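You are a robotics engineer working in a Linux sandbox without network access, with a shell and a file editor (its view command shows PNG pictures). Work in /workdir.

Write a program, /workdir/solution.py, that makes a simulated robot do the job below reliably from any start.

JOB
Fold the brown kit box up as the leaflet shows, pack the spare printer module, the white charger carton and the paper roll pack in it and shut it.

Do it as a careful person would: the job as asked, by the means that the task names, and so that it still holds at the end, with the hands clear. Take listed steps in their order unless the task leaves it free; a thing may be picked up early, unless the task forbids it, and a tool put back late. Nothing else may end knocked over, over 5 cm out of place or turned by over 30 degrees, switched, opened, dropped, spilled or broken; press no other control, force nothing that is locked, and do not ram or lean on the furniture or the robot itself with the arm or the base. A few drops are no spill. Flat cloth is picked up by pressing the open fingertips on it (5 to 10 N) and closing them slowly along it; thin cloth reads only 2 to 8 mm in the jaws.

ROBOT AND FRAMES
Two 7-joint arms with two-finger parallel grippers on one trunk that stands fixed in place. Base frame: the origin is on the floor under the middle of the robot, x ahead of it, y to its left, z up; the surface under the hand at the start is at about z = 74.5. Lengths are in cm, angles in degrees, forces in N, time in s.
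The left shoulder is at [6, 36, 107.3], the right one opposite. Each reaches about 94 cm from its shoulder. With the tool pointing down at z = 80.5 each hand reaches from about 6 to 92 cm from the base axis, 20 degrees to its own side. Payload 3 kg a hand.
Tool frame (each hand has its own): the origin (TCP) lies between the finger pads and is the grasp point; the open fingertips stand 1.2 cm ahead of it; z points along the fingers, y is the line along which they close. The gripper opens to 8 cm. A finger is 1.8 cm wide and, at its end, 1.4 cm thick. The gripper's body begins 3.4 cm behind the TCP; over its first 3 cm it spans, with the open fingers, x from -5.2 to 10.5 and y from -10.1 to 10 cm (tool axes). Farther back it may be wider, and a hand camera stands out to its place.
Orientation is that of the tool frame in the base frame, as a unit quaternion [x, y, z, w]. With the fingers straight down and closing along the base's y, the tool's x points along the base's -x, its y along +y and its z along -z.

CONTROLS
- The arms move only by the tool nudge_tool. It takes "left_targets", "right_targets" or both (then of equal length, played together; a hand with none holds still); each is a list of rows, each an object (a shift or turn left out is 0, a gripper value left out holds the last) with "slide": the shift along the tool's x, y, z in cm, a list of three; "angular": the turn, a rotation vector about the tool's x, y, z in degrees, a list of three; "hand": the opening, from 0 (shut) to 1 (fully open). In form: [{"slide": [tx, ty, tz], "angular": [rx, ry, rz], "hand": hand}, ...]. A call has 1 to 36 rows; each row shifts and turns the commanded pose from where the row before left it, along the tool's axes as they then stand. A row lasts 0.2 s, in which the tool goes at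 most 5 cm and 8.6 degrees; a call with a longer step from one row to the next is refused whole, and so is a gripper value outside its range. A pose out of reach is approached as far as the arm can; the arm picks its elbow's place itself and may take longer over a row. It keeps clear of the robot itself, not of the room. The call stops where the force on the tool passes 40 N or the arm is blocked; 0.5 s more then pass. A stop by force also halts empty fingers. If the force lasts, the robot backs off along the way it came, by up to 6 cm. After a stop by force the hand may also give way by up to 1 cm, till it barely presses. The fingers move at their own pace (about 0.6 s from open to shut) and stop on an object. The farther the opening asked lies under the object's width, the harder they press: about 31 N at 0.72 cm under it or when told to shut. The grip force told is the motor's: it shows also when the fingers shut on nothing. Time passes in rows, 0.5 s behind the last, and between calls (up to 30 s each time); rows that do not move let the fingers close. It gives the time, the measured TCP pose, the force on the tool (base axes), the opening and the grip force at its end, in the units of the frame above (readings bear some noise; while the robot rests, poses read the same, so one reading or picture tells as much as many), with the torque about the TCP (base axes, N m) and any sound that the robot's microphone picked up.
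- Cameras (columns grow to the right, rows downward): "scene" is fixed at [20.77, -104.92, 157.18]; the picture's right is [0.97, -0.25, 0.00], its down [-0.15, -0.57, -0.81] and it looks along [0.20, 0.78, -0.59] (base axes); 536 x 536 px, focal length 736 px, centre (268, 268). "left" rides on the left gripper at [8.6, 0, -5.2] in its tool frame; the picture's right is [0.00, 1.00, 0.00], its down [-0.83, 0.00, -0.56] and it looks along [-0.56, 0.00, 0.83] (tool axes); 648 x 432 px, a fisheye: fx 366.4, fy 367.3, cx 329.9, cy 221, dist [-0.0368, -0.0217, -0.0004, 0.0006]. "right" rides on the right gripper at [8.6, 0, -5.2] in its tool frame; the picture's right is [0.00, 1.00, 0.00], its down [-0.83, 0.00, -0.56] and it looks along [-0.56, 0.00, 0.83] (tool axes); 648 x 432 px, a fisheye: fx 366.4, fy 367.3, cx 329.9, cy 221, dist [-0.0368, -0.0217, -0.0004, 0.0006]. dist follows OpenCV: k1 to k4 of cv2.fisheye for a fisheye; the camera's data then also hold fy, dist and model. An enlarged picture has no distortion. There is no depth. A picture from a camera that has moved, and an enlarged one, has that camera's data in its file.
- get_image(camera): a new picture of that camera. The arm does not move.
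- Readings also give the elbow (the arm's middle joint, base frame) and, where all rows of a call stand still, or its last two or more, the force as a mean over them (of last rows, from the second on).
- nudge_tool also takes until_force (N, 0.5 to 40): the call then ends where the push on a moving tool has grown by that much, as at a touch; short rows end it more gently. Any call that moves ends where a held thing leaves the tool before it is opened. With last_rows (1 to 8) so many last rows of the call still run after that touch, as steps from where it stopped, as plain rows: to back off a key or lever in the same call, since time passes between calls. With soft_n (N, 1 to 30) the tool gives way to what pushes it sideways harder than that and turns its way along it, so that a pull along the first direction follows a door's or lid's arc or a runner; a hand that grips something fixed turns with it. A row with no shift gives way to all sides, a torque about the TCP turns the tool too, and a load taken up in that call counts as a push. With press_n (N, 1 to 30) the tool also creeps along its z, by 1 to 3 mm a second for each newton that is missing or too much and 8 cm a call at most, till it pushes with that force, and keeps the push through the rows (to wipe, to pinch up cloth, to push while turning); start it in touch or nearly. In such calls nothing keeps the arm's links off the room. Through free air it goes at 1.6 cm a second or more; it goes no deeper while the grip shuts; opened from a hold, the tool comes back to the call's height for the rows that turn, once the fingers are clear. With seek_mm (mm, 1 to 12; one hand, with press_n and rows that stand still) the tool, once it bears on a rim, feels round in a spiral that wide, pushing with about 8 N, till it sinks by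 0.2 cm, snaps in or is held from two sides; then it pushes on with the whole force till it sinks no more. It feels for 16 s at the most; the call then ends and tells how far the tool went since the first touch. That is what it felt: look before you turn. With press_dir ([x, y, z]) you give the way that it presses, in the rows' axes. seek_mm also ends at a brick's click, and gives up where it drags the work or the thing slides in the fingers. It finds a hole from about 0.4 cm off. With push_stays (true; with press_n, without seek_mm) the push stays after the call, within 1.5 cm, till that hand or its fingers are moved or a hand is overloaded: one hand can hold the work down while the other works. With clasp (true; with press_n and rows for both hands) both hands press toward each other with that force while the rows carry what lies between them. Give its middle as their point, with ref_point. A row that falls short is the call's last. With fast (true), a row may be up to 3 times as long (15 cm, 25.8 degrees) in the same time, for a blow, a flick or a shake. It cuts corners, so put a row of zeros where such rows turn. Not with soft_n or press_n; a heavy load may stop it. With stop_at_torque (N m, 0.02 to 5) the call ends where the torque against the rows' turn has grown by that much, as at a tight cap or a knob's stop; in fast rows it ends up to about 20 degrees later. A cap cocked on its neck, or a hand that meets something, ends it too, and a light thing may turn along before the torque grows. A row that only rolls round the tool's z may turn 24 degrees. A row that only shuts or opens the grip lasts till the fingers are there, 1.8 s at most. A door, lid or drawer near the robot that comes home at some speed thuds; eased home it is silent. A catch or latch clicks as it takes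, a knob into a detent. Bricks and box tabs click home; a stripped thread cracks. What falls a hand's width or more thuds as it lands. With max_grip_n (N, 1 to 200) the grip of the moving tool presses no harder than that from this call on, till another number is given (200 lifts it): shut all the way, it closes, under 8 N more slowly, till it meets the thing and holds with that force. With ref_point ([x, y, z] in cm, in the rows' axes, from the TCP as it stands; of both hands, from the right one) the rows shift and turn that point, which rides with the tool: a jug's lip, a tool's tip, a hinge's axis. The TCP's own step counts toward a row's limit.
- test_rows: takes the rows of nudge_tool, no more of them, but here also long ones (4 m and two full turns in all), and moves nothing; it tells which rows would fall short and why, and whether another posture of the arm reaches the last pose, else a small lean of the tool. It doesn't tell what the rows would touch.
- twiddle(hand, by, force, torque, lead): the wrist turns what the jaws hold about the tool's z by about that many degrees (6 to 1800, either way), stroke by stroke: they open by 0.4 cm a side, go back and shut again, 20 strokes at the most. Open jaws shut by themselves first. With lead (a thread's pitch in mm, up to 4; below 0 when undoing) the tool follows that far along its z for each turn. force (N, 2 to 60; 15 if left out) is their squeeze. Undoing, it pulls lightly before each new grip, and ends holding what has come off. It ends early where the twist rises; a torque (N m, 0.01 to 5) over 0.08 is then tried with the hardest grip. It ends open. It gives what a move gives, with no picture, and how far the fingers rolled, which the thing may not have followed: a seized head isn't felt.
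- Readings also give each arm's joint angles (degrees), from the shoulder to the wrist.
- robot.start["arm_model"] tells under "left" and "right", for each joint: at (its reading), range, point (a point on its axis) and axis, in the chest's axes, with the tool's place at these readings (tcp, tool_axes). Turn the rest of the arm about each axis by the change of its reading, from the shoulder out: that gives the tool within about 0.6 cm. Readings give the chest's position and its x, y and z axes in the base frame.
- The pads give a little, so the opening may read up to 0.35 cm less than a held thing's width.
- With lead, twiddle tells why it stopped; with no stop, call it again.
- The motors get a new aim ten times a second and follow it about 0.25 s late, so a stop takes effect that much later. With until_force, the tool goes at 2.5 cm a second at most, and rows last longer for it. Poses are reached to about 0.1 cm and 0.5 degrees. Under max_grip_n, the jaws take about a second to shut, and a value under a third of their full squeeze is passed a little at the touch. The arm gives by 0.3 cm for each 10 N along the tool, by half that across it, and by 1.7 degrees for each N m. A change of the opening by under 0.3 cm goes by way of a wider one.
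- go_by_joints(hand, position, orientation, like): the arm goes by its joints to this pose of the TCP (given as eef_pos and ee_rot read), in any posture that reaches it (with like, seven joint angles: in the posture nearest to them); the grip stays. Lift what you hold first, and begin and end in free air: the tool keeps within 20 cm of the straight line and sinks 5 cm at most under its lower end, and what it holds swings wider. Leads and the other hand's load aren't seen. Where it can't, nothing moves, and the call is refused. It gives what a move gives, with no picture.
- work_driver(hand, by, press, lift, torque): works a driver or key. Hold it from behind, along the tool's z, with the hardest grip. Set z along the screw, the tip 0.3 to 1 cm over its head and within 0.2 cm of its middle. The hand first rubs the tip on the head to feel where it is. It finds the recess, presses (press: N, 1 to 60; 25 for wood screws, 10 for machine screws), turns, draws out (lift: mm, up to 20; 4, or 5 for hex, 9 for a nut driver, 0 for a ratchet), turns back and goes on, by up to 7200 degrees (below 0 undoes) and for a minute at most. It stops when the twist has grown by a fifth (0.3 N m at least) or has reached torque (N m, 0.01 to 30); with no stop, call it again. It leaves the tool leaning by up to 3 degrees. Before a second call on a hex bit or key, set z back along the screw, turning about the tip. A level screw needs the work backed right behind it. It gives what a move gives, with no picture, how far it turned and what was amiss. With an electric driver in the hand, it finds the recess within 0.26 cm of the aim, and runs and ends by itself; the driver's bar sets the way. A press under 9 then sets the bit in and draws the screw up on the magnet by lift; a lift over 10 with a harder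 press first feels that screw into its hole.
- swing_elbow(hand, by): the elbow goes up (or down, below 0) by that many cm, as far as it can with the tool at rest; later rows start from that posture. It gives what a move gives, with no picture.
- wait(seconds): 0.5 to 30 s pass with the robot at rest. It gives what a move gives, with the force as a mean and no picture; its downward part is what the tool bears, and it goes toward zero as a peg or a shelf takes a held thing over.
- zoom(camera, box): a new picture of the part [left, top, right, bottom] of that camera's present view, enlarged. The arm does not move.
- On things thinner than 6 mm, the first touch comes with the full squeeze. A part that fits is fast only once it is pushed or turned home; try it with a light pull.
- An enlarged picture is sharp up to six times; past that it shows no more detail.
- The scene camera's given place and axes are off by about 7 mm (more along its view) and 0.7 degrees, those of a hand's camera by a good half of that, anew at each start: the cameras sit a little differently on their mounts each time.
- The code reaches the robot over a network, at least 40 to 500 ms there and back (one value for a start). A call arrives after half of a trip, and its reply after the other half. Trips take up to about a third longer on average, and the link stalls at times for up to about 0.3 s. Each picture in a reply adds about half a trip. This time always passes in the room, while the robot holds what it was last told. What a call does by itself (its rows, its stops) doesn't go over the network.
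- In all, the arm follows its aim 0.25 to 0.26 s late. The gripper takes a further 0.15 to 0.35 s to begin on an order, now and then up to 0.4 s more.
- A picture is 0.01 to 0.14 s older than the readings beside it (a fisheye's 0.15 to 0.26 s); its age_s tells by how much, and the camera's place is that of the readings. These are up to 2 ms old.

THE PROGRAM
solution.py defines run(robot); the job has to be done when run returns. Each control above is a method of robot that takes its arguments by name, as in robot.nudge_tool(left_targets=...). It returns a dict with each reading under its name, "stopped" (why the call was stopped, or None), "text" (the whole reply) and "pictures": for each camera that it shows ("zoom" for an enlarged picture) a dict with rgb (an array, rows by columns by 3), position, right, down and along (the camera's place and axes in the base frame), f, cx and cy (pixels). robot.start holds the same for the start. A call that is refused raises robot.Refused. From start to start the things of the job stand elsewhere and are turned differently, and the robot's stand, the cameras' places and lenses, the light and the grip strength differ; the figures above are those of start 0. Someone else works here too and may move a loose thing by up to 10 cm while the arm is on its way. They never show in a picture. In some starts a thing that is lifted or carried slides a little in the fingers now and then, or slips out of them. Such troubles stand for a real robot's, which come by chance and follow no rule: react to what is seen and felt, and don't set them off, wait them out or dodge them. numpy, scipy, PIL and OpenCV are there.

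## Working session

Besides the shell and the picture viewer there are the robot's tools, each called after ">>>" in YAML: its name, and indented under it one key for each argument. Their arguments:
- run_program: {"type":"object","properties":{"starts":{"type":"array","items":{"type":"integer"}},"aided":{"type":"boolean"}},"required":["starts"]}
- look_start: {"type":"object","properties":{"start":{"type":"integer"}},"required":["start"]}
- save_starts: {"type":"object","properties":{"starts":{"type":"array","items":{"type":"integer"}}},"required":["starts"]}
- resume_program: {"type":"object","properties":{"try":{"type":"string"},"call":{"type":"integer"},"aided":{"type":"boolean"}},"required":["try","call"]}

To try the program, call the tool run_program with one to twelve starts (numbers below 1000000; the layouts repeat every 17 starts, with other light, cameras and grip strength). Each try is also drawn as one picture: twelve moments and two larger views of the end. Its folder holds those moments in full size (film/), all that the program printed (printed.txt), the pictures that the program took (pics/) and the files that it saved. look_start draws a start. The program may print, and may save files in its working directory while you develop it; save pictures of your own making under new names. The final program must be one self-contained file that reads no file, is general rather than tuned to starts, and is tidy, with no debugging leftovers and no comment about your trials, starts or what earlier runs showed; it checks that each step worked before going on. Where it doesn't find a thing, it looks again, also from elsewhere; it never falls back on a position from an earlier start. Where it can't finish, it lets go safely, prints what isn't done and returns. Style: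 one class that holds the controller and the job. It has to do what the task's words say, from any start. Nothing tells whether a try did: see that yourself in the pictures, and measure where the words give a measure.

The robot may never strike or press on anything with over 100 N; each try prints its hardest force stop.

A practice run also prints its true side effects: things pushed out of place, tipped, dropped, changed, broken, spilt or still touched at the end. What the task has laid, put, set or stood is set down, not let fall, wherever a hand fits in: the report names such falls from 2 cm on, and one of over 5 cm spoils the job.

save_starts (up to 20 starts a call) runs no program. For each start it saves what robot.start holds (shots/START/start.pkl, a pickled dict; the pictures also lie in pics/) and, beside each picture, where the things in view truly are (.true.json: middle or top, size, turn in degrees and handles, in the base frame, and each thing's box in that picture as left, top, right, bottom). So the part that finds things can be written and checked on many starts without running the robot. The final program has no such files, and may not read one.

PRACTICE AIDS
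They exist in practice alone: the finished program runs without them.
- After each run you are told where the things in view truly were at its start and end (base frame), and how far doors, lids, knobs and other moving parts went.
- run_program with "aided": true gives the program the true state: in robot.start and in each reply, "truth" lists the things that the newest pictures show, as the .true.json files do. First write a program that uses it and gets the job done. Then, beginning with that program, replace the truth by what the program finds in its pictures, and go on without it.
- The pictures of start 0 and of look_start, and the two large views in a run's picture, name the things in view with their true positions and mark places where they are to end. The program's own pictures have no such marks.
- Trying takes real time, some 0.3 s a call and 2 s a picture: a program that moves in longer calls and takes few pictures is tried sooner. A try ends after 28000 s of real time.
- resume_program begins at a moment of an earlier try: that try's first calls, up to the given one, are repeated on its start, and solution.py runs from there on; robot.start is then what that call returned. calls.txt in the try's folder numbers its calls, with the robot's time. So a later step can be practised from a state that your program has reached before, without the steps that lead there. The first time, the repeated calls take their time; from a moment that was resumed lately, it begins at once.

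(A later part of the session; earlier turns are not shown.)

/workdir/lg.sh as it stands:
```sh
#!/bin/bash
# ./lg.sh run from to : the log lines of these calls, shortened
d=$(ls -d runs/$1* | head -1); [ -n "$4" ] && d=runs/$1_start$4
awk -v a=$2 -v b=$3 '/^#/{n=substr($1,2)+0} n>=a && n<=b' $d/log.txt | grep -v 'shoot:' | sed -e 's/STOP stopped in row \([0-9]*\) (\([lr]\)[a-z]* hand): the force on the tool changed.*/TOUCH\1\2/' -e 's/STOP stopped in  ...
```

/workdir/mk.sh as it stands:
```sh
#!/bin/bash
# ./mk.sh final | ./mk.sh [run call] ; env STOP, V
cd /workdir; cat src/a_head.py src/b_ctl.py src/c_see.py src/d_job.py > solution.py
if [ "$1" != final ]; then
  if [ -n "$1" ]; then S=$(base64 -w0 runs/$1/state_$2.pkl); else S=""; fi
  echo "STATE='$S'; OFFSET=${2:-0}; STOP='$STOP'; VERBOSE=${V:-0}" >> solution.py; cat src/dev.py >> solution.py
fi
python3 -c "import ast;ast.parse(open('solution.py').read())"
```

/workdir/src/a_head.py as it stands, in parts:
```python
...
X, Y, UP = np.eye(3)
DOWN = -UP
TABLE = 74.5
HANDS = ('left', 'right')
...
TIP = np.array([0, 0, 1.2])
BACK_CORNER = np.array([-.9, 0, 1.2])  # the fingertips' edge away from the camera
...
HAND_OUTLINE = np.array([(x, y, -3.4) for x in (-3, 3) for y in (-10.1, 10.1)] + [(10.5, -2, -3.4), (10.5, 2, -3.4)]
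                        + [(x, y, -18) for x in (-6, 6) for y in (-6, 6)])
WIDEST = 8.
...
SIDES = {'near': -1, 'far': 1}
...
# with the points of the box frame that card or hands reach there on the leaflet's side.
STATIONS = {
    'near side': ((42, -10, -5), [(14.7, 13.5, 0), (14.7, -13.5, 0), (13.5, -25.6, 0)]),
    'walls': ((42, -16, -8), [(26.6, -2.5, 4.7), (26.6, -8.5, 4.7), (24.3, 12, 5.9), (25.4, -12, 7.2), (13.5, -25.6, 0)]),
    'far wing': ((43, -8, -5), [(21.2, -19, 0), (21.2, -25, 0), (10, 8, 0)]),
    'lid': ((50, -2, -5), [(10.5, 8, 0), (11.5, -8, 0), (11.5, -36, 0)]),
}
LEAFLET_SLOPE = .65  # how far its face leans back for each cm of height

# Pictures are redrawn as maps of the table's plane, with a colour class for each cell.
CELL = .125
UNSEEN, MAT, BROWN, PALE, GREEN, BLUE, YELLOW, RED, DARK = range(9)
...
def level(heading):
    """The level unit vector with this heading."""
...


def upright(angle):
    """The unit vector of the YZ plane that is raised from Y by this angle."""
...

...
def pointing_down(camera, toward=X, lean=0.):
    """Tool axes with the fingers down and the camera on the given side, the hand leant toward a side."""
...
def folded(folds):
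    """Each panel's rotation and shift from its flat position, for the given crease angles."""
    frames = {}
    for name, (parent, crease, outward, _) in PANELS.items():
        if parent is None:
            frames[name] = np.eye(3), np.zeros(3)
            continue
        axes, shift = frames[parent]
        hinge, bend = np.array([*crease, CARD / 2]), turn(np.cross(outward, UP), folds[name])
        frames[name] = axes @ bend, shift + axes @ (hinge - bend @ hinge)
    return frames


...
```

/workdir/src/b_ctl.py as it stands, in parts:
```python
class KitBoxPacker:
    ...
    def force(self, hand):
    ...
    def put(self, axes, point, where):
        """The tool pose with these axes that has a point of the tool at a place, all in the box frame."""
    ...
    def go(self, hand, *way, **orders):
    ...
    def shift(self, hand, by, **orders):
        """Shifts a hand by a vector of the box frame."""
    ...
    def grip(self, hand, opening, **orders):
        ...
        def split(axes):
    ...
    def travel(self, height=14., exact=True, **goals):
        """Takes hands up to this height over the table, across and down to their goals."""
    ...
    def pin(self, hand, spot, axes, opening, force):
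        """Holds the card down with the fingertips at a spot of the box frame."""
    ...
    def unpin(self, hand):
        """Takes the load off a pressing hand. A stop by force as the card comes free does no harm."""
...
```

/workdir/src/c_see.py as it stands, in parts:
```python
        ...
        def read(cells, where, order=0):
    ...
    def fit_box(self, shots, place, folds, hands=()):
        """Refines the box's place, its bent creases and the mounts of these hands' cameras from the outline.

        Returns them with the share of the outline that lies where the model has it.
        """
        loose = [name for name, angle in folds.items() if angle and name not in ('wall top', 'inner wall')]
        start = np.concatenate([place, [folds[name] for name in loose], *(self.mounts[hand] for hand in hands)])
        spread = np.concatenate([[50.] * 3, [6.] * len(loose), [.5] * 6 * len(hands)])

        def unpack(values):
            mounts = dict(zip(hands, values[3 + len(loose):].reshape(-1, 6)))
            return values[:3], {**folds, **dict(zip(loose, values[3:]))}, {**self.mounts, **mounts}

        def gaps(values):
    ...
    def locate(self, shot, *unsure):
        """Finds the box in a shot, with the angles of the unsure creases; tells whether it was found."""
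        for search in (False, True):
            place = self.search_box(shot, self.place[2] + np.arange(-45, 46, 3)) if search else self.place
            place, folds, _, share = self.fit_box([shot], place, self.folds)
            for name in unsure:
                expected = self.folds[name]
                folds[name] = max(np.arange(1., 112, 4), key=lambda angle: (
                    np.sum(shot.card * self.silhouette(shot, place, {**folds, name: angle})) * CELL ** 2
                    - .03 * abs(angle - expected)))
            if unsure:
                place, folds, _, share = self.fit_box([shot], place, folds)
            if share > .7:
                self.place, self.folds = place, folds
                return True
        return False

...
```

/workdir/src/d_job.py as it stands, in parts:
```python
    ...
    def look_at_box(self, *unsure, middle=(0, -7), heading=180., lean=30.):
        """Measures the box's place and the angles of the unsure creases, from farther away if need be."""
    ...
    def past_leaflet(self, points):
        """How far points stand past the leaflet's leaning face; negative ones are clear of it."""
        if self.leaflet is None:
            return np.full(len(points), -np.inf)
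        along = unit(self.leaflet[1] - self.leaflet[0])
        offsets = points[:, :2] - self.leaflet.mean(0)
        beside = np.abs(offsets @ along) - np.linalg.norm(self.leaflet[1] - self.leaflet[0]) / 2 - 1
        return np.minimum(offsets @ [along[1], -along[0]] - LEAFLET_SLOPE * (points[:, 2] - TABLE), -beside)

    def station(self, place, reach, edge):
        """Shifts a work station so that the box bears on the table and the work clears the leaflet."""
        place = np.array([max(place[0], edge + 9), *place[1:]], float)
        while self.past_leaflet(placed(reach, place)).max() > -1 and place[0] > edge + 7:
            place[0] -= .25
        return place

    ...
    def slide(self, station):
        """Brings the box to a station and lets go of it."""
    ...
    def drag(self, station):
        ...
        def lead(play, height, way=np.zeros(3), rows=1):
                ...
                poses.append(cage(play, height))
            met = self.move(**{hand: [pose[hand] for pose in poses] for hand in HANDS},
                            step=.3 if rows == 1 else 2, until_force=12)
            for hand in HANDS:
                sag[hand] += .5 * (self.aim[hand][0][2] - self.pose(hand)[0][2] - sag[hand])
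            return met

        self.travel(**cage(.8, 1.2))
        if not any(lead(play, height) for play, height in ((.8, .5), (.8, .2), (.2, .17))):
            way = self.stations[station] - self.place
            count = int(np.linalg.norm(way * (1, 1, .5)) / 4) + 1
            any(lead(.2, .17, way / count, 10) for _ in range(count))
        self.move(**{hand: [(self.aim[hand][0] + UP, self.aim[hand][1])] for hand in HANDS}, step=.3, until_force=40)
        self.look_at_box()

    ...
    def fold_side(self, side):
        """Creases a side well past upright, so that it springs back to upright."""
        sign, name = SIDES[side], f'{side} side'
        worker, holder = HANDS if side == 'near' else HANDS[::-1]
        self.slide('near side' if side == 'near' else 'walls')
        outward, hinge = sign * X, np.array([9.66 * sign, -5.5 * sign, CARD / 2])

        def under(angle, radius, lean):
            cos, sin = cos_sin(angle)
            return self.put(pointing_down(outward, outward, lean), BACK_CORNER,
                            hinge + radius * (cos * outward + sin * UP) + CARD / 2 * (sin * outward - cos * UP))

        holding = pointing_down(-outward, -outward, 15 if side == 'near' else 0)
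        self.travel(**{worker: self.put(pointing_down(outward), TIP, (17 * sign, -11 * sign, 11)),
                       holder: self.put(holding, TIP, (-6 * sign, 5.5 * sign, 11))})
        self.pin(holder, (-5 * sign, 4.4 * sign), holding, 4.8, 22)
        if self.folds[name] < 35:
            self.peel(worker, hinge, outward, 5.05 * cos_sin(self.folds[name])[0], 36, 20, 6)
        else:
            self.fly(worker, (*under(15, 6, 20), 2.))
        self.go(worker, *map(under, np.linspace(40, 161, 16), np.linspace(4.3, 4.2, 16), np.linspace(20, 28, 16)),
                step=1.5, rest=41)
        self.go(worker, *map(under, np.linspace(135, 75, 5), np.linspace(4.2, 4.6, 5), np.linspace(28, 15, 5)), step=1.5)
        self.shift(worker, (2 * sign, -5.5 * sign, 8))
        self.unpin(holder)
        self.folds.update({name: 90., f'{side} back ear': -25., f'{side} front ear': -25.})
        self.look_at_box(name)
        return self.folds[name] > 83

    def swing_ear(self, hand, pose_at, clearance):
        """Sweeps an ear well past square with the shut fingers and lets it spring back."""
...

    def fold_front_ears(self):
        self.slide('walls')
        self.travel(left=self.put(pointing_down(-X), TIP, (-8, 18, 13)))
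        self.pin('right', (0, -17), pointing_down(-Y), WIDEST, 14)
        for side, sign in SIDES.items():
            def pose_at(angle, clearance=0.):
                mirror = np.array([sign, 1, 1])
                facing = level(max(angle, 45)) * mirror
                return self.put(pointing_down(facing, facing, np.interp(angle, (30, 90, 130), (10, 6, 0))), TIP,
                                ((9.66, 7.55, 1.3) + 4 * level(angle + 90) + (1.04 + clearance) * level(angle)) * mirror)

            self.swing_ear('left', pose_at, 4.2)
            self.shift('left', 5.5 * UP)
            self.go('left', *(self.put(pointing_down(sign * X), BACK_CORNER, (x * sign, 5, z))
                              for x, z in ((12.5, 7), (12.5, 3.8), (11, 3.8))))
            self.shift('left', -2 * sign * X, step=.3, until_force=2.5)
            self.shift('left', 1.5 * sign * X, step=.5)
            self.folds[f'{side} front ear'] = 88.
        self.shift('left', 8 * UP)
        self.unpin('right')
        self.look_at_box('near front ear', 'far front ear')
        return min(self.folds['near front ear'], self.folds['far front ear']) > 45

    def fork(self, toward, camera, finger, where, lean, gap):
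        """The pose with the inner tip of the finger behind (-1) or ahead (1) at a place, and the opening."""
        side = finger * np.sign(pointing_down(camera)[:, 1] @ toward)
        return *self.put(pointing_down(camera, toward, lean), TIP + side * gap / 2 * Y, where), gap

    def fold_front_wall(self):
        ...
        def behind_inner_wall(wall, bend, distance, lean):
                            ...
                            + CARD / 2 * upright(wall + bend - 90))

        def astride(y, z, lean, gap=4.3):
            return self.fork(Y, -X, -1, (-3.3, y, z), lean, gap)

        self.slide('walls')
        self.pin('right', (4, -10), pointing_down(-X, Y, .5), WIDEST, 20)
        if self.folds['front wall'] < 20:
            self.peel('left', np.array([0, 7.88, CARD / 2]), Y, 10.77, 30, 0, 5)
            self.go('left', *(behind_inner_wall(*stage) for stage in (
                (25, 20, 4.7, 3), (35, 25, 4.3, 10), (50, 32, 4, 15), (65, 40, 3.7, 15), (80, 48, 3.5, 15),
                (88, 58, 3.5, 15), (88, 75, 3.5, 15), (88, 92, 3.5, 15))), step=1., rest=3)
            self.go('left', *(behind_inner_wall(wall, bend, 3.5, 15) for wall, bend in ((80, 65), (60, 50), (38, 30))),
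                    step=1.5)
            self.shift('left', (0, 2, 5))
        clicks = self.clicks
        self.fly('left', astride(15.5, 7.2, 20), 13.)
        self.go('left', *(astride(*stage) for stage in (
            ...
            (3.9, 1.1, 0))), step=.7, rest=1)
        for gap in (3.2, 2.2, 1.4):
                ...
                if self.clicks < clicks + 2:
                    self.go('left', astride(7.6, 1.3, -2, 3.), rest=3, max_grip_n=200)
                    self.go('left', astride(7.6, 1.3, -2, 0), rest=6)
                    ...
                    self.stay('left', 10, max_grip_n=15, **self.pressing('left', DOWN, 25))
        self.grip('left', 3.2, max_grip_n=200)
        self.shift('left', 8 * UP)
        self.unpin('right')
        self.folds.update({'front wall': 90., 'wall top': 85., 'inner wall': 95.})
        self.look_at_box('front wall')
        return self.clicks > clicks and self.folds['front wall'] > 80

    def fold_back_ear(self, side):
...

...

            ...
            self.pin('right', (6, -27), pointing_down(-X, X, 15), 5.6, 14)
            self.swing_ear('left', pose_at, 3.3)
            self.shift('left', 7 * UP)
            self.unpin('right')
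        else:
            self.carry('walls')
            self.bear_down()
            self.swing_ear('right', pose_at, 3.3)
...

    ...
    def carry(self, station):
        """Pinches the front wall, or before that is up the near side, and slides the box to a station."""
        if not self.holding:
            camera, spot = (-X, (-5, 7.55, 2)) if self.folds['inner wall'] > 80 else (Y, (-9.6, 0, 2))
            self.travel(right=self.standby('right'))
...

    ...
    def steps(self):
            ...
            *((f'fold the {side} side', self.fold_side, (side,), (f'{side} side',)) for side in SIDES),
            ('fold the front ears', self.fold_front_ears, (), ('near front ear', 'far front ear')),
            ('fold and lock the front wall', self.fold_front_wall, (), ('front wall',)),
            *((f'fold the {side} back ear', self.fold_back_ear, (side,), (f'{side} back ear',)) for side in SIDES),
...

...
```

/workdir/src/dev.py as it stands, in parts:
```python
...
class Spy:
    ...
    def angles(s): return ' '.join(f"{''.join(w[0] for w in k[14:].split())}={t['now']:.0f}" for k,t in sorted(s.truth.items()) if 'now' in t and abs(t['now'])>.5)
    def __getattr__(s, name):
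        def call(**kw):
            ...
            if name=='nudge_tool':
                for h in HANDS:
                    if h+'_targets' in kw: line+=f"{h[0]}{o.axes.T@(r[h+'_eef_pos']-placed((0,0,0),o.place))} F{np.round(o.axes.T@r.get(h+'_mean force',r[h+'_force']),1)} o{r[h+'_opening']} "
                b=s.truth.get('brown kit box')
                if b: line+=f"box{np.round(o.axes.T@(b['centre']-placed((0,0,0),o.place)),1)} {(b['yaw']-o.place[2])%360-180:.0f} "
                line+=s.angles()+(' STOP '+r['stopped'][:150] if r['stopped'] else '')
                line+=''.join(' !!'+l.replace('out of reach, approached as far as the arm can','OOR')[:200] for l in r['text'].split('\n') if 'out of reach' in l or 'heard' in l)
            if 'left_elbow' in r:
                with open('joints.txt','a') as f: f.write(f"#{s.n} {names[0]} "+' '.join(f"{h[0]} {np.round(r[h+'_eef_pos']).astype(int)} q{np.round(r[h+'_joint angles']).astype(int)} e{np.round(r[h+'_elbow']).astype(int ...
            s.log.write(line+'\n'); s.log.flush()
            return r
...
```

```bash
cd /workdir
python3 - <<'EOF'
s=open('src/a_head.py').read()
old=s[s.index("STATIONS = {"):s.index("LEAFLET_SLOPE")]
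new='''STATIONS = {
    'near side': ((42, -10, -5), [(15.5, 13.5, 0), (15.5, -13.5, 0), (14.5, -25.6, 0)]),
    'far side': ((42, -16, -8), [(26.2, -3.5, 2.6), (26.2, -7.5, 2.6), (15.5, 13.5, 0), (14.5, -25.6, 0)]),
    'far front ear': ((42, -16, -8), [(24.2, 18, 4), (21.4, 20.8, 4), (24.8, 7.1, 5.3), (14.5, -25.6, 0)]),
    'walls': ((42, -16, -8), [(10.5, 19, 0), (14, -13.5, 0), (14.5, -25.6, 0)]),
    'far back ear': ((42, -16, -8), [(25.4, -9, 7.2), (25.4, -15, 7.2), (14.5, -25.6, 0)]),
    'far wing': ((43, -8, -5), [(21.2, -19, 0), (21.2, -25, 0), (11, 8, 0)]),
    'lid': ((50, -2, -5), [(11.5, 8, 0), (12.5, -8, 0), (12.5, -36, 0)]),
}
'''
s=s.replace(old,new)
open('src/a_head.py','w').write(s)

s=open('src/d_job.py').read()
s=s.replace(".max() > -1 and place[0] > edge + 7",".max() > -.3 and place[0] > edge + 7")
s=s.replace("self.slide('near side' if side == 'near' else 'walls')","self.slide(name)")
s=s.replace("((.8, .5), (.8, .2), (.2, .17))","((.8, .5), (.8, .2), (.2, .15))").replace("lead(.2, .17,","lead(.2, .15,")
old=s[s.index("    def fold_front_ears(self):"):s.index("    def fork(self")]
new='''    def fold_front_ear(self, side):
        """Folds an ear in, then nudges its side, which has leant out meanwhile, back to upright."""
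        sign, name = SIDES[side], f'{side} front ear'

        def pose_at(angle, clearance=0.):
            mirror = np.array([sign, 1, 1])
            facing = level(max(angle, 45)) * mirror
            return self.put(pointing_down(facing, facing, np.interp(angle, (30, 90, 130), (10, 6, 0))), TIP,
                            ((9.66, 7.55, 1.3) + 4 * level(angle + 90) + (1.04 + clearance) * level(angle)) * mirror)

        self.slide(name if side == 'far' else 'walls')
        self.travel(left=self.put(pointing_down(-X), TIP, (-8, 18, 13)))
        self.pin('right', (4, -20), pointing_down(-Y), WIDEST, 16)
        self.swing_ear('left', pose_at, 4.2)
        self.shift('left', 5.5 * UP)
        self.go('left', *(self.put(pointing_down(sign * X), BACK_CORNER, (x * sign, 5, z))
                          for x, z in ((12.5, 7), (12.5, 3.8), (11, 3.8))))
        self.shift('left', -2 * sign * X, step=.3, until_force=2.5)
        self.shift('left', 1.5 * sign * X, step=.5)
        self.unpin('right')
        self.folds[name] = 88.
        self.look_at_box(name)
        return self.folds[name] > 45

'''
s=s.replace(old,new)
s=s.replace("""            ('fold the front ears', self.fold_front_ears, (), ('near front ear', 'far front ear')),
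""","""            *((f'fold the {side} front ear', self.fold_front_ear, (side,), (f'{side} front ear',))
              for side in ('far', 'near')),
""")
s=s.replace("""Y, 10.77, 30, 0, 5)
            self.go('left', *(behind_inner_wall(*stage) for stage in (
                (25, 20, 4.7, 3), (35, 25, 4.3, 10), (50, 32, 4, 15), (65, 40, 3.7, 15), (80, 48, 3.5, 15),
                (88, 58, 3.5, 15), (88, 75, 3.5, 15), (88, 92, 3.5, 15))), step=1., rest=3)
""","""Y, 10.77, 30, 20, 5)
            self.go('left', *(behind_inner_wall(wall, bend, 3.5, lean) for wall, bend, lean in (
                (28, 20, 20), (38, 25, 20), (50, 32, 18), (65, 40, 15), (80, 48, 15), (88, 58, 15), (88, 75, 15),
                (88, 92, 15))), step=1., rest=3)
            if np.linalg.norm(self.force('left')) < 2:
                raise RuntimeError('the front wall slipped off the fingers')
""")
s=s.replace("astride(7.6, 1.3, -2, 3.), rest=3","astride(6.1, 1.3, -2, 3.), rest=3")
s=s.replace("""        self.grip('left', 3.2, max_grip_n=200)
        self.shift('left', 8 * UP)
        self.unpin('right')
        self.folds.update({'front wall': 90., 'wall top': 85., 'inner wall': 95.})
""","""        self.grip('left', 3.2, max_grip_n=200)
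        self.unpin('right')
        self.folds['front wall'] = 90.
""")
s=s.replace("""            self.swing_ear('left', pose_at, 3.3)
            self.shift('left', 7 * UP)
            self.unpin('right')
        else:
            self.carry('walls')
""","""            self.swing_ear('left', pose_at, 3.3)
            self.unpin('right')
        else:
            self.carry(name)
""")
s=s.replace("if self.folds['inner wall'] > 80 else","if self.folds['front wall'] > 80 else")
open('src/d_job.py','w').write(s)

s=open('src/c_see.py').read()
s=s.replace("np.arange(1., 112, 4)","np.arange(-31. if 'ear' in name.split() else 1., 112, 4)")
s=s.replace("loose = [name for name, angle in folds.items() if angle and name not in ('wall top', 'inner wall')]","loose = [name for name, angle in folds.items() if angle]")
open('src/c_see.py','w').write(s)

s=open('src/a_head.py').read()
s=s.replace('''    """Each panel's rotation and shift from its flat position, for the given crease angles."""
    frames = {}
''','''    """Each panel's rotation and shift from its flat position, for the given crease angles.

    The roll-over goes with the front wall, which only stands upright once it is locked.
    """
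    frames = {}
    folds = {**folds, 'wall top': np.interp(folds['front wall'], (10, 50, 80), (0, 40, 81)),
             'inner wall': np.interp(folds['front wall'], (50, 80), (0, 99))}
''')
open('src/a_head.py','w').write(s)

s=open('src/dev.py').read()
s=s.replace("""                line+=''.join(' !!'""","""                for h in HANDS:
                    if h+'_targets' in kw and o.leaflet is not None:
                        p,R=o.aim[h]; worst=-9
                        for row in kw[h+'_targets']:
                            p=p+R@row.get('slide',[0,0,0]); R=R@Rotation.from_rotvec(row.get('angular',[0,0,0]),degrees=True).as_matrix()
                            pts=p+HAND_OUTLINE@R.T; pts=pts[pts[:,2]<TABLE+28]
                            if len(pts): worst=max(worst,o.past_leaflet(pts).max())
                        if worst>0: line+=f' !!LEAFLET {h} {worst:.1f}'
                line+=''.join(' !!'""")
open('src/dev.py','w').write(s)
EOF
grep -n "'wall top'\|'inner wall'" src/*.py; V=1 ./mk.sh
```

```text
src/a_head.py:36:    'wall top': ('front wall', (0, 13), Y, [(-9.35, 13), (9.35, 13), (9.35, 13.7), (-9.35, 13.7)]),
src/a_head.py:37:    'inner wall': ('wall top', (0, 13.7), Y, [(-9.35, 13.7), (9.35, 13.7), (9.1, 18.65), (-9.1, 18.65)]),
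src/a_head.py:50:    PANELS[f'{_side} tab'] = ('inner wall', (0, 18.65), Y, np.multiply(
src/a_head.py:152:    folds = {**folds, 'wall top': np.interp(folds['front wall'], (10, 50, 80), (0, 40, 81)),
src/a_head.py:153:             'inner wall': np.interp(folds['front wall'], (50, 80), (0, 99))}
```

>>> run_program:
  starts: [12]
  aided: true

```text
start 12: the program ran to its end; ended at 1013 s after 434 calls; force stops 5, the hardest at 57 N; side effects: none; picture: runs/063_start12/film.png
truly, at the start (base frame, cm): brown kit box middle [44.4, -19.6, 74.6], turned -159.0 degrees; spare printer module middle [49.7, 20.7, 76.1], turned -163.0 degrees; brown kit box inside top [44.5, -19.8, 74.8], turned -159.0 degrees; white charger carton middle [46.7, 6.9, 75.9], turned 42.0 degrees; paper roll pack middle [33.2, 6.4, 76.0], turned -97.0 degrees; brown kit box left back ear middle [59.6, -24.9, 74.6], turned to 0.0 degrees (shut 90.0, open 0.0); brown kit box back wall middle [48.3, -29.4, 74.6], turned to -0.0 degrees (shut 90.0, open 0.0); brown kit box left lid wing middle [62.4, -34.9, 74.6], turned to 0.0 degrees (shut 90.0, open 0.0); brown kit box left side middle [55.8, -15.2, 74.6], turned to 0.0 degrees (shut 90.0, open 0.0); brown kit box lid middle [51.9, -38.7, 74.6], turned to 0.0 degrees (shut 90.0, open 0.0); leaflet middle [76.0, -12.1, 87.8], turned -71.0 degrees; brown kit box lid flap middle [55.3, -47.5, 74.6], turned to 0.0 degrees (shut 90.0, open 0.0); brown kit box right back ear middle [36.9, -33.8, 74.6], turned to 0.0 degrees (shut 90.0, open 0.0); brown kit box left front ear middle [52.0, -5.4, 74.6], turned to -0.0 degrees (shut 90.0, open 0.0); brown kit box right lid wing middle [41.6, -43.0, 74.6], turned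 to 0.0 degrees (shut 90.0, open 0.0); brown kit box inner wall middle [38.5, -4.6, 74.6], turned to -0.0 degrees (shut 90.0, open 0.0)
truly, at the end (base frame, cm): brown kit box middle [48.1, -1.5, 74.6], turned 178.0 degrees; spare printer module middle [43.5, 0.0, 76.4], turned 177.0 degrees; brown kit box inside top [48.1, -1.7, 74.8], turned 178.0 degrees; white charger carton middle [47.7, -5.6, 76.2], turned -2.0 degrees; paper roll pack middle [53.2, -0.6, 76.3], turned -93.0 degrees; brown kit box lid flap middle [47.0, -27.8, 85.7], turned to 5.3 degrees (shut 90.0, open 0.0); brown kit box wall top middle [48.4, 6.1, 79.8], turned to 84.2 degrees (shut 90.0, open 0.0); brown kit box right front ear middle [41.7, 6.4, 77.2], turned to 89.6 degrees (shut 90.0, open 0.0); brown kit box front wall middle [48.4, 6.4, 77.2], turned to 89.5 degrees (shut 90.0, open 0.0); brown kit box inner wall middle [48.4, 5.7, 77.3], turned to 95.0 degrees (shut 90.0, open 0.0); brown kit box lid middle [47.3, -20.4, 79.8], turned to 29.7 degrees (shut 90.0, open 0.0); brown kit box right lid wing middle [38.1, -19.1, 81.6], turned to 89.5 degrees (shut 90.0, open 0.0); brown kit box left front ear middle [55.1, 5.8, 77.2], turned to 89.6 degrees (shut 90.0, open 0.0); brown kit box left lid wing middle [56.5, -19.8, 81.6], turned to 91.0 degrees (shut 90.0, open 0.0); long card divider middle [44.8, -75.5, 77.0], turned 0.0 degrees; brown kit box right side middle [38.4, -1.1, 77.2], turned to 90.4 degrees (shut 90.0, open 0.0)
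truly, parts that move: brown kit box left back ear turns from 90 (shut) to 0 (open) degrees: 0 at the start, -49.6 to 149.9 on the way, 84.4 at the end; brown kit box back wall turns from 90 (shut) to 0 (open) degrees: -0 at the start, -16.7 to 66.4 on the way, 7.5 at the end; brown kit box left lid wing turns from 90 (shut) to 0 (open) degrees: 0 at the start, 0 to 161.8 on the way, 91 at the end; brown kit box left side turns from 90 (shut) to 0 (open) degrees: 0 at the start, 0 to 152.4 on the way, 89.8 at the end; brown kit box lid turns from 90 (shut) to 0 (open) degrees: 0 at the start, -0.6 to 66 on the way, 29.7 at the end; brown kit box lid flap turns from 90 (shut) to 0 (open) degrees: 0 at the start, -40 to 111.2 on the way, 5.3 at the end; brown kit box right back ear turns from 90 (shut) to 0 (open) degrees: 0 at the start, -51.9 to 154.5 on the way, 87 at the end; brown kit box left front ear turns from 90 (shut) to 0 (open) degrees: -0 at the start, -50.6 to 153.5 on the way, 89.6 at the end
#11 the blank  [-0.01  0.03  0.33] 
#41  the work area  [-0.01  0.03  0.33] 
#74 the near side  [0.13 0.13 0.24] 91
#107 the far side  [ 0.1   0.14 -0.31] 90
#133 the far front ear  [0.04 0.16 0.24] 89
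#159 the near front ear  [0.11 0.24 0.16] 90
#190 and lock the front wall  [ 0.08  0.23 -0.44] 91
#201 the near back ear  [ 0.07  0.21 -0.39] 85
#212 the far back ear  [ 0.08  0.08 -0.26] 84
#235 the back wall  [0.05 0.16 0.18] 7 5
#252 the far wing  [0.1  0.09 0.28] 92
#269 the flap  [ 0.07  0.06 -0.34] 59
#284 the near wing  [0.14 0.07 0.03] 90
#303 the printer module  [-0.13  0.17 -0.55] 
#318 the charger carton  [-0.15  0.16 -0.54] 
#332 the paper roll pack  [-0.17  0.15  0.14] 
shut the lid: stopped in row 25 (right hand): the force on the tool passed its limit at 56 N (the readings are from after the stop); the commanded pose is now the measured one
shut the lid: stopped in row 24 (right hand): the force on the tool passed its limit at 57 N (the readings are from after the stop); the commanded pose is now the measured one
shut the lid: stopped in row 24 (right hand): the force on the tool passed its limit at 53 N (the readings are from after the stop); the commanded pose is now the measured one
shut the lid: stopped in row 24 (right hand): the force on the tool passed its limit at 57 N (the readings are from after the stop); the commanded pose is now the measured one
#433 the lid FAILED [ 0.12  0.12 -0.53] 4 34
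Not done: shut the lid.
```

```bash
cd /workdir && cp -r src src_063; grep -c . runs/063_start12/log.txt; grep -e '!!' -e FORCE -e 'passed its' runs/063_start12/log.txt | grep -v '^#\(3[3-9]\|4\)' | cut -c1-60,150-330;  W=330 ./lg.sh 063 332 362 | sed -e 's/<attempt:[0-9]*//' -e 's/ [lr][fb]e=[-0-9]*//g' -e 's/ \(fw\|iw\|wt\|ls\|rs\)=[-0-9]*//g'; sed -n 128,175p steps_ok_055.py
```

```text
514
#104 220 unpin:326<fold_side:903 l[-5.88  4.23  1.53] F[-1.1 stopped in row 2 (left hand): the force on the tool passed its limit at 40 N (the readings are from after the stop); the commanded pose is now the mea
#185 410 fold_front_wall:979<attempt:1225 l[-3.19  7.54  2.127 rfe=90 rs=90 wt=80 !!heard: click, click
 locate True [48.23 -1.15 -1.86] share 1.00 bw=-3 l=12 f=58 ns=91 nw=90 nbe=82 nfe=90 fs=91 fbe=83 ffe=89
 find paper roll pack [53.25 -0.17 179.77] true [([53.5, -0.2, 76.3], -92.0, 0)]
 #332 the paper roll pack [-0.17 0.15 0.14] | llw=91 l=9 lf=56 rlw=90
== shut the lid at 332
#333 745 carry:1028<shut:1166 r[-2.71 -46.88 25.94] F[0. 0. 0.] o7.95 box[0.2 -0.1 0.1] -0 llw=91 l=9 lf=56 rlw=90
#334 748 carry:1029<shut:1166 l[-5.05 7.59 3.85] F[-0.5 -0.5 -0.1] o3.57 box[0.2 -0.1 0.1] -0 llw=91 l=9 lf=56 rlw=90
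#335 749 carry:1029<shut:1166 l[-5.04 7.52 3.2] F[0.1 -0.7 0.] o3.57 box[0.2 -0.1 0.1] -0 llw=91 l=9 lf=56 rlw=90
#336 752 grip:263<carry:1031 l[-5.06 7.51 3.21] F[-0.3 0.2 0.3] o0.92 box[0.2 -0. 0.2] -0 llw=91 l=9 lf=56 rlw=90
#337 753 carry:1037<shut:1166 l[-5.11 7.52 3.22] F[0.5 0.5 0.6] o0.92 box[0.2 -0.1 0.2] 1 llw=91 l=9 lf=56 rlw=90
#338 756 look:615<look_at_box:623 r[1.92 -12.66 29.08] F[0.1 1.1 -0.1] o7.95 box[0.2 0. 0.2] 0 llw=91 l=9 lf=56 rlw=90
 locate False [48. -2. -5.] share 0.45 bw=-3 l=12 f=58 ns=91 nw=90 nbe=82 nfe=90 fs=91 fbe=83 ffe=89
#340 760 look:615<look_at_box:623 r[1.26 -12.15 37.22] F[0. -0.1 0.] o7.95 box[0.2 -0.1 0.2] 0 llw=91 l=9 lf=56 rlw=90
 locate True [48.19 -1.99 -4.69] share 1.00 bw=-2 l=14 f=55 ns=91 nw=90 nbe=82 nfe=90 fs=90 fbe=82 ffe=89
#342 762 tip_tray:1049<get_under_lid:1063 l[-5.23 8.02 3.36] F[-0.1 0.1 -2.2] o0.92 box[0. 0.1 1.4] -0 bw=-8 llw=91 l=9 lf=56 rlw=90
#343 766 get_under_lid:1065<shut:1168 r[2.87 -31.7 3.36] F[0. -0.3 -0.5] o2.44 box[0. 0.1 1.4] -0 bw=-8 llw=91 l=11 lf=55 rlw=90
#344 767 get_under_lid:1065<shut:1168 r[2.99 -31.87 2.71] F[0.6 0.3 -0.1] o2.44 box[0. -0. 1.4] -0 bw=-8 llw=91 l=11 lf=55 rlw=90
#345 769 get_under_lid:1066<shut:1168 r[3.04 -27.36 2.61] F[0.5 0.2 -0.7] o2.44 box[0. 0.1 1.4] -0 bw=-8 llw=91 l=13 lf=59 rlw=90
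#346 771 get_under_lid:1067<shut:1168 l[-5.25 7.48 3.4] F[0.4 0.4 -1.5] o0.92 box[0. -0. 0.3] 1 bw=-8 llw=91 l=16 lf=57 rlw=90
#347 773 bear_down:1042<get_under_lid:1068 l[-5.22 7.51 3.2] F[-5.2 4.4 19.5] o0.92 box[0. -0. 0.1] 1 bw=-8 llw=91 l=16 lf=57 rlw=90
#348 778 get_under_lid:1069<shut:1168 r[2.95 -10.25 17.43] F[-0.6 -1.5 -1.1] o2.44 box[0. -0.1 0.2] 1 bw=59 llw=91 l=39 lf=-40 rlw=90
#349 780 shut:1169 r[2.98 -23.08 9.95] F[-0.3 0.3 -0.3] o2.44 box[0.1 -0.1 0.1] 1 bw=59 llw=91 l=24 lf=-2 rlw=90
#350 782 relax:1016<release:1020 l[-5.22 7.51 3.15] F[0.1 0.2 6.1] o0.92 box[0. -0.1 0.1] 1 bw=59 llw=91 l=24 lf=-1 rlw=90
#351 783 relax:1016<release:1020 l[-5.32 7.61 3.16] F[0.7 0.3 4.] o0.92 box[-0.1 -0. 0.2] -0 bw=59 llw=91 l=23 lf=-1 rlw=90
#352 786 grip:263<release:1021 l[-5.33 7.63 3.17] F[0. -0. 0.2] o3.22 box[-0.1 0.1 0.1] 1 bw=59 llw=91 l=23 lf=-1 rlw=90
#353 790 shut:1175 l[-3.93 7.8 8.41] F[-0.2 -0.5 -0.9] o1.62 box[-0.1 0.1 0.1] 1 bw=22 llw=91 l=24 lf=-1 rlw=90
#354 792 touch_down:320<shut:1177 l[-3.94 7.75 6.96] F[0.2 0.9 1.] o1.62 box[-0.1 0.1 0.1] 1 bw=22 llw=91 l=23 lf=-1 rlw=89 TOUCH6l
#355 793 touch_down:322<shut:1177 l[-3.94 7.75 6.92] F[-2.3 0.6 16.4] o1.61 box[-0.1 0.1 0.1] 1 bw=22 llw=91 l=23 lf=-1 rlw=89
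#356 799 shut:1178 r[3.28 -7.35 13.31] F[0.5 -0.1 1.] o2.44 box[0. 0.1 0.1] 1 bw=57 llw=91 l=63 lf=-7 rlw=89 FORCESTOP25r
#357 800 unpin:326<let_go:335 l[-3.88 7.84 7.77] F[0. -0.2 -0.5] o1.62 box[0. 0.1 0.1] 1 bw=57 llw=91 l=63 lf=-7 rlw=89
#358 805 let_go:336<recover:1236 l[-6.78 31.54 25.88] F[-0.3 0.2 -0.1] o1.62 r[-0.78 -46.27 26.18] F[0.1 0.2 0.2] o2.44 box[0. 0.1 0.1] 1 bw=57 llw=91 l=25 lf=-1 rlw=90
#359 809 look:615<look_at_box:623 l[-6.69 31.5 26.03] F[0.3 -0.1 0.1] o1.62 r[2.23 -6.71 29.] F[0. 0.8 -0.1] o8.0 box[0. 0.1 0.1] 1 bw=6 llw=91 l=25 lf=-1 rlw=90
#360 814 untwist:304<look:616 
 locate True [48.27 -1.91 -4.49] share 0.86 bw=1 l=29 f=56 ns=90 nw=89 nbe=81 nfe=90 fs=91 fbe=87 ffe=89
#362 819 carry:1028<shut:1166 r[-0.76 -46.14 26.23] F[-0.3 -0.7 0.] o8.0 box[-0.1 0. 0.1] 0 bw=6 llw=91 l=25 lf=-1 rlw=90
def on_lid(c,bw,l,s,tl,d=0,x=3.,off=0):
    e=lambda a:np.array([0,-cs(a)[0],cs(a)[1]]); n=e(bw+l-90)
    R=rot(X,tl)@frame(DOWN,-Y)
    pt=[-.9,0,1.2-d] if d else [0,0,1.2]
    if not d: off+=.9*abs(R[:,0]@n)
    return c.put(R,pt,np.array([x,-7.88,.14])+5.17*e(bw)+s*e(bw+l)+(.14+off)*n)
def raise_lid(c,edge):
    h='right'; tip(c,9)
    p,R=on_lid(c,9,5,edge,35,3)
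    c.fly(right=(p-c.B@Y*4,R,.3)); c.move(right=[(p,R)],step=1,rest=1); c.log('under',[h])
    tip(c,0); bear(c)
    c.move(right=[on_lid(c,b,.65*b,edge,35,3) for b in (15,24,33)],step=1.5,rest=1); c.log('arc',[h])
    c.move(right=[on_lid(c,b,.65*b,edge-3,35) for b in (42,51,60)],step=1.5,rest=1); c.log('arc',[h])
def shut(c):
    h='right'; raise_lid(c,14.8)
    c.move(right=[on_lid(c,*a) for a in ((42,27,11.8,35),(25,15,11.8,45))],step=2,rest=1); c.log('rest',[h])
    tip(c,0); c.move(left=[(*c.cmd['left'],.4)],rest=4)
    R=rot(-X,42)@frame(DOWN,Y); E=[.9,0,1.2]
    c.move(left=[c.put(c.ori('left'),E,[-4,7.5,8]),(*c.put(R,E,[-4,7.65,7]),.2)],step=2,rest=1); c.hold('left',18); c.log('block')
    for w in ([(42,27,11.8,35),(60,36,11.8,35),(72,36,9,42),(80,38,6.5,45)],):
        c.move(right=[on_lid(c,*a) for a in w],step=1,rest=1); c.log(str(w[-1]))
    shut2(c)
def on_flap(c,al,lf,d,tl=27,g=4.,x=-2.):
    e=lambda a:np.array([0,*cs(a)])
    return fork(c,Y,-X,np.array([x,-7.88,5.31])+14.8*e(al)+d*e(al-lf)+.14*e(al-lf+90),2,tl,g)
def shut2(c):
    h='right'
    c.move(right=[on_lid(c,84,48,5,45)],step=1,rest=1); c.log('45')
    c.unpin('left',.5); c.by('left',[0,7,3]); c.log('left off')
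    c.move(right=[on_lid(c,84,57,5,45),on_lid(c,86,65,5,45)],step=.4,rest=1); c.log('low')
    p=on_flap(c,45,62,3)
    c.move(left=[(p[0]+c.B@[0,6,-1],)+p[1:],(p[0]+c.B@[0,2,0],p[1])],rest=1); c.log('above')
    c.move(left=[on_flap(c,a,62,3) for a in (38,31,23)],step=1,rest=1); c.log('catch')
    R=c.ori(h); E=[-.9,0,1.2]
    c.by(h,[0,-.7,1.2],step=.6)
    R=rot(X,30)@frame(DOWN,-Y)
    c.move(right=[c.put(R,E,[3,-9.5,7.5]),c.put(R,E,[3,-9.5,4.2]),c.put(R,E,[3,-8.02,4.2])],step=1,rest=1); c.log('stop')
    for a in ((23,80,2.8),(22,95,2.6),(21,106,2.5),(17,106,2.5),(13,105,2.5)):
        c.move(left=[on_flap(c,*a)],step=.4,rest=1); c.log(str(a))
    sg=np.sign(c.ori('left')[:,1]@Y); P=c.loc('left',[0,-sg*2,1.2]); print(P)
    c.move(left=[fork(c,Y,-X,P,1,10,4),fork(c,Y,-X,P-UP*.8,1,-4,4)],turn=4,rest=1); c.log('rolled')
    c.by('left',[0,0,-3],step=.3,until_force=10); c.log('home')
    c.by('left',[0,0,4],step=.3,rest=3); c.log('up')
    c.by('right',[0,-3,0],step=.5,rest=3); c.log('off')
    c.move(right=[(c.cmd[h][0]+[0,-10,22],c.cmd[h][1])],left=[(c.cmd['left'][0]+[0,10,10],c.cmd['left'][1])],rest=10); c.log('away')
    c.r=c.robot.wait(seconds=30); c.log('wait')
def pack(c,name,place,shift,depth,turn=0):
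    h='left'; t=[t for t in c.robot.start['truth']+c.r['truth']+c.seen if t['name']==name][0]
```

```bash
cd /workdir
W=330 ./lg.sh 063 212 235 | sed -e 's/<attempt:[0-9]*//' -e 's/ [lr][f]e=[-0-9]*//g' -e 's/ \(fw\|iw\|wt\|ls\|rs\)=[-0-9]*//g'; cat runs/055*/printed.txt | cut -c1-220 | sed -e 's/ [lr][f]e=[-0-9]*//g' -e 's/ \(fw\|iw\|wt\|ls\|rs\)=[-0-9]*//g' -e 's/  */ /g' | head -16
```

```text
 locate True [42.18 -15.82 -8.26] share 0.99 ns=91 nbe=84 nfe=90 fs=90 fbe=84 ffe=89
 #212 the far back ear [0.08 0.08 -0.26] 84 | lbe=84 rbe=87
== fold the back wall at 212
#213 482 relax:1016<carry:1033 l[-4.96 7.51 3.04] F[1.5 -1.7 6.3] o0.91 box[-0.2 -0.1 0.2] 0 lbe=84 rbe=87
#214 483 relax:1016<carry:1033 l[-5.09 7.55 3.03] F[0.8 -0.1 3.9] o0.91 box[-0.3 -0. 0.2] 0 lbe=84 rbe=87
#215 485 carry:1037<fold_back_wall:1074 l[-5.07 7.49 3.04] F[0.1 -1. 4.1] o0.91 box[-0.3 -0.1 0.2] 0 lbe=84 rbe=87
#216 487 look:615<look_at_box:623 r[2.09 -12.86 29.11] F[0. 0.7 -0.1] o8.02 box[-0.3 -0.1 0.2] 0 lbe=84 rbe=87
 locate True [42.82 -7.95 -5.56] share 1.00 ns=91 nbe=84 nfe=90 fs=90 fbe=83 ffe=89
#218 489 relax:1016<carry:1039 l[-4.98 7.43 3.04] F[-0.2 0. 0.9] o0.91 box[-0.1 -0.2 0.2] 1 lbe=84 rbe=87
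#219 491 tip_tray:1049<get_under_lid:1063 l[-4.85 7.99 3.26] F[-0. 0. -0.5] o0.91 box[0.1 0.1 1.5] 1 bw=-2 lbe=84 rbe=87
#220 496 get_under_lid:1065<fold_back_wall:1075 r[2.87 -35.87 4.47] F[1. 0.3 -0.6] o2.45 box[0.1 0.2 1.5] 1 bw=-2 lbe=84 l=-1 rbe=87
#221 497 get_under_lid:1065<fold_back_wall:1075 r[3.01 -36.08 3.72] F[0. -0.4 0.4] o2.45 box[0.1 0.1 1.5] 1 bw=-2 lbe=84 l=-1 rbe=87
#222 498 get_under_lid:1066<fold_back_wall:1075 r[3.1 -31.51 3.7] F[-0.3 -0.1 -0.5] o2.45 box[0.1 0.2 1.5] 1 bw=-2 lbe=84 rbe=87
#223 500 get_under_lid:1067<fold_back_wall:1075 l[-4.95 7.57 3.19] F[0.5 1. -0.1] o0.91 box[-0. 0. 0.4] 1 bw=-2 lbe=84 l=6 lf=1 rbe=87
#224 502 bear_down:1042<get_under_lid:1068 l[-4.9 7.51 3.] F[-5.3 5.2 19.9] o0.91 box[-0. -0.1 0.2] 1 bw=-2 lbe=84 l=6 lf=1 rbe=87
#225 508 get_under_lid:1069<fold_back_wall:1075 r[2.92 -9.6 21.71] F[0.2 -0.2 0.4] o2.44 box[0.1 -0. 0.3] 1 bw=-2 lbe=84 l=13 lf=2 rbe=89
#226 512 fold_back_wall:1076 r[3.07 -6.16 12.21] F[-3.2 -8.8 14.7] o2.48 box[0.1 -0. 0.1] 1 bw=66 lbe=88 l=61 lf=1 rbe=89
#227 515 fold_back_wall:1078 r[2.99 -24.77 16.21] F[-0.2 -1.2 0.6] o2.45 box[0.1 -0. 0.1] 1 bw=66 lbe=88 l=28 lf=1 rbe=87
#228 516 fold_back_wall:1080 r[2.92 -29.76 16.28] F[0.6 0.8 -0.4] o2.45 box[0.1 -0. 0.1] 1 bw=66 lbe=88 l=28 lf=1 rbe=87
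#229 521 fold_back_wall:1083 r[0.01 -12.61 20.59] F[-0. -0.6 -0.5] o0.01 box[0.1 -0. 0.2] 1 bw=66 lbe=88 l=28 lf=1 rbe=87
#230 522 fold_back_wall:1083 r[-0.04 -12.46 19.91] F[0.1 0.4 0.3] o0.01 box[0.1 -0. 0.1] 1 bw=66 lbe=88 l=28 lf=1 rbe=87
#231 528 fold_back_wall:1084 r[-0.03 -26.73 2.09] F[0.1 0. 0.2] o0.01 box[0.2 -0.1 0.2] 1 bw=66 lbe=88 l=2 lf=1 rbe=87
#232 530 fold_back_wall:1085 r[0.1 -26.72 11.08] F[-0.2 0.2 -0.7] o0.01 box[0.2 -0.1 0.1] 1 bw=66 lbe=88 l=10 lf=1 rbe=87
#233 532 look:615<look_at_box:623 r[1.89 -12.82 29.19] F[-0.2 -0. 0.7] o7.95 box[0.2 -0.1 0.1] 1 bw=3 lbe=84 l=10 lf=1 rbe=87
#234 534 untwist:304<look:616 
 locate True [43.05 -7.94 -4.82] share 1.00 bw=7 l=5 ns=91 nbe=84 nfe=90 fs=90 fbe=82 ffe=89
 #235 the back wall [0.05 0.16 0.18] 7 5 | bw=3 lbe=84 l=10 lf=1 rbe=87
== fold the far wing at 235
#3 531 pinch l[-4.98 7.51 3.33] F[-0.1 0.1 0. ] box[-0.1 -0.1 0.1] 177 t0 lf=62 
#4 533 tip l[-4.93 7.96 3.33] F[-0.5 -0.1 -1. ] box[-0.1 -0. 1.1] 177 t7 lf=62 
#7 539 under r[ 3.38 -27.03 2.56] F[ 1.3 -2.8 1.5] box[-0.1 0.1 0.9] 177 t5 l=14 lf=106 
#8 541 tip l[-4.91 7.55 3.32] F[-1.1 3.9 0.2] box[-0.1 -0. 0.1] 177 t0 l=16 lf=93 
#9 543 bear l[-4.89 7.54 3.25] F[-6.3 7.3 19.8] box[-0.1 -0. 0.1] 177 t0 l=17 lf=93 
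#10 546 arc r[ 3.38 -20.56 12.94] F[-1.2 -0.3 -0.6] box[0. 0. 0.1] 177 t0 bw=32 l=23 lf=62 
#11 549 arc r[ 3.33 -10.02 17.46] F[-0.7 -0.4 0.1] box[0. 0. 0.1] 177 t0 l=34 lf=62 
#12 552 rest r[ 3.05 -22.87 10. ] F[-0.2 -0.5 0.8] box[0. 0. 0.1] 177 t0 bw=28 l=14 lf=62 
#13 553 tip l[-4.81 7.52 3.12] F[ 0.4 4.6 10.6] box[ 0. -0.1 0.1] 177 t0 bw=28 l=14 lf=62 
#17 563 block l[-3.83 7.57 6.92] F[-2. 0.5 15.6] r[ 3.07 -22.85 10.03] F[-0. -0.3 -0.2] box[ 0. -0.1 0.1] 177 t0 bw=28 l=14 lf=62 
#18 569 (80, 38, 6.5, 45) l[-3.84 7.58 6.9 ] F[-0.2 -1.8 16.5] r[ 3.1 -6.65 11.91] F[-0.4 -2.2 1.6] box[ 0. -0.1 0.1] 177 t0 bw=82 l=38 lf=62 
#19 570 45 l[-3.84 7.58 6.9 ] F[-0.4 -1.1 19.2] r[ 3.03 -5.78 9.94] F[ 0. -0.1 2.9] box[ 0. -0.1 0.1] 177 t0 bw=90 l=40 lf=62 
#22 574 left off l[-3.83 14.31 10.83] F[0.4 0.5 0.3] r[ 3.03 -5.79 9.9 ] F[ 0.6 -0.8 2.1] box[ 0. -0.1 0.1] 177 t0 bw=90 l=40 lf=62 
#23 576 low l[-3.84 14.27 10.82] F[0.4 0. 0.6] r[ 3.08 -4.64 8.95] F[-0.9 -3.2 2.7] box[-0. 0.3 0.1] 177 t0 bw=90 l=57 lf=62 
#24 579 above l[-1.92 6.12 16.99] F[ 0.1 -0.4 0.6] r[ 3.09 -4.62 8.99] F[ 0.2 -2.2 2.2] box[-0. 0.4 0.1] 177 t0 bw=90 l=56 lf=62 
#25 582 catch l[-1.83 6.95 11.4 ] F[-0.5 0.8 0.4] r[ 3.08 -4.58 8.93] F[ 0. -0.3 -0.4] box[0.1 0.3 0.1] 177 t0 bw=90 l=66 lf=67 
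```

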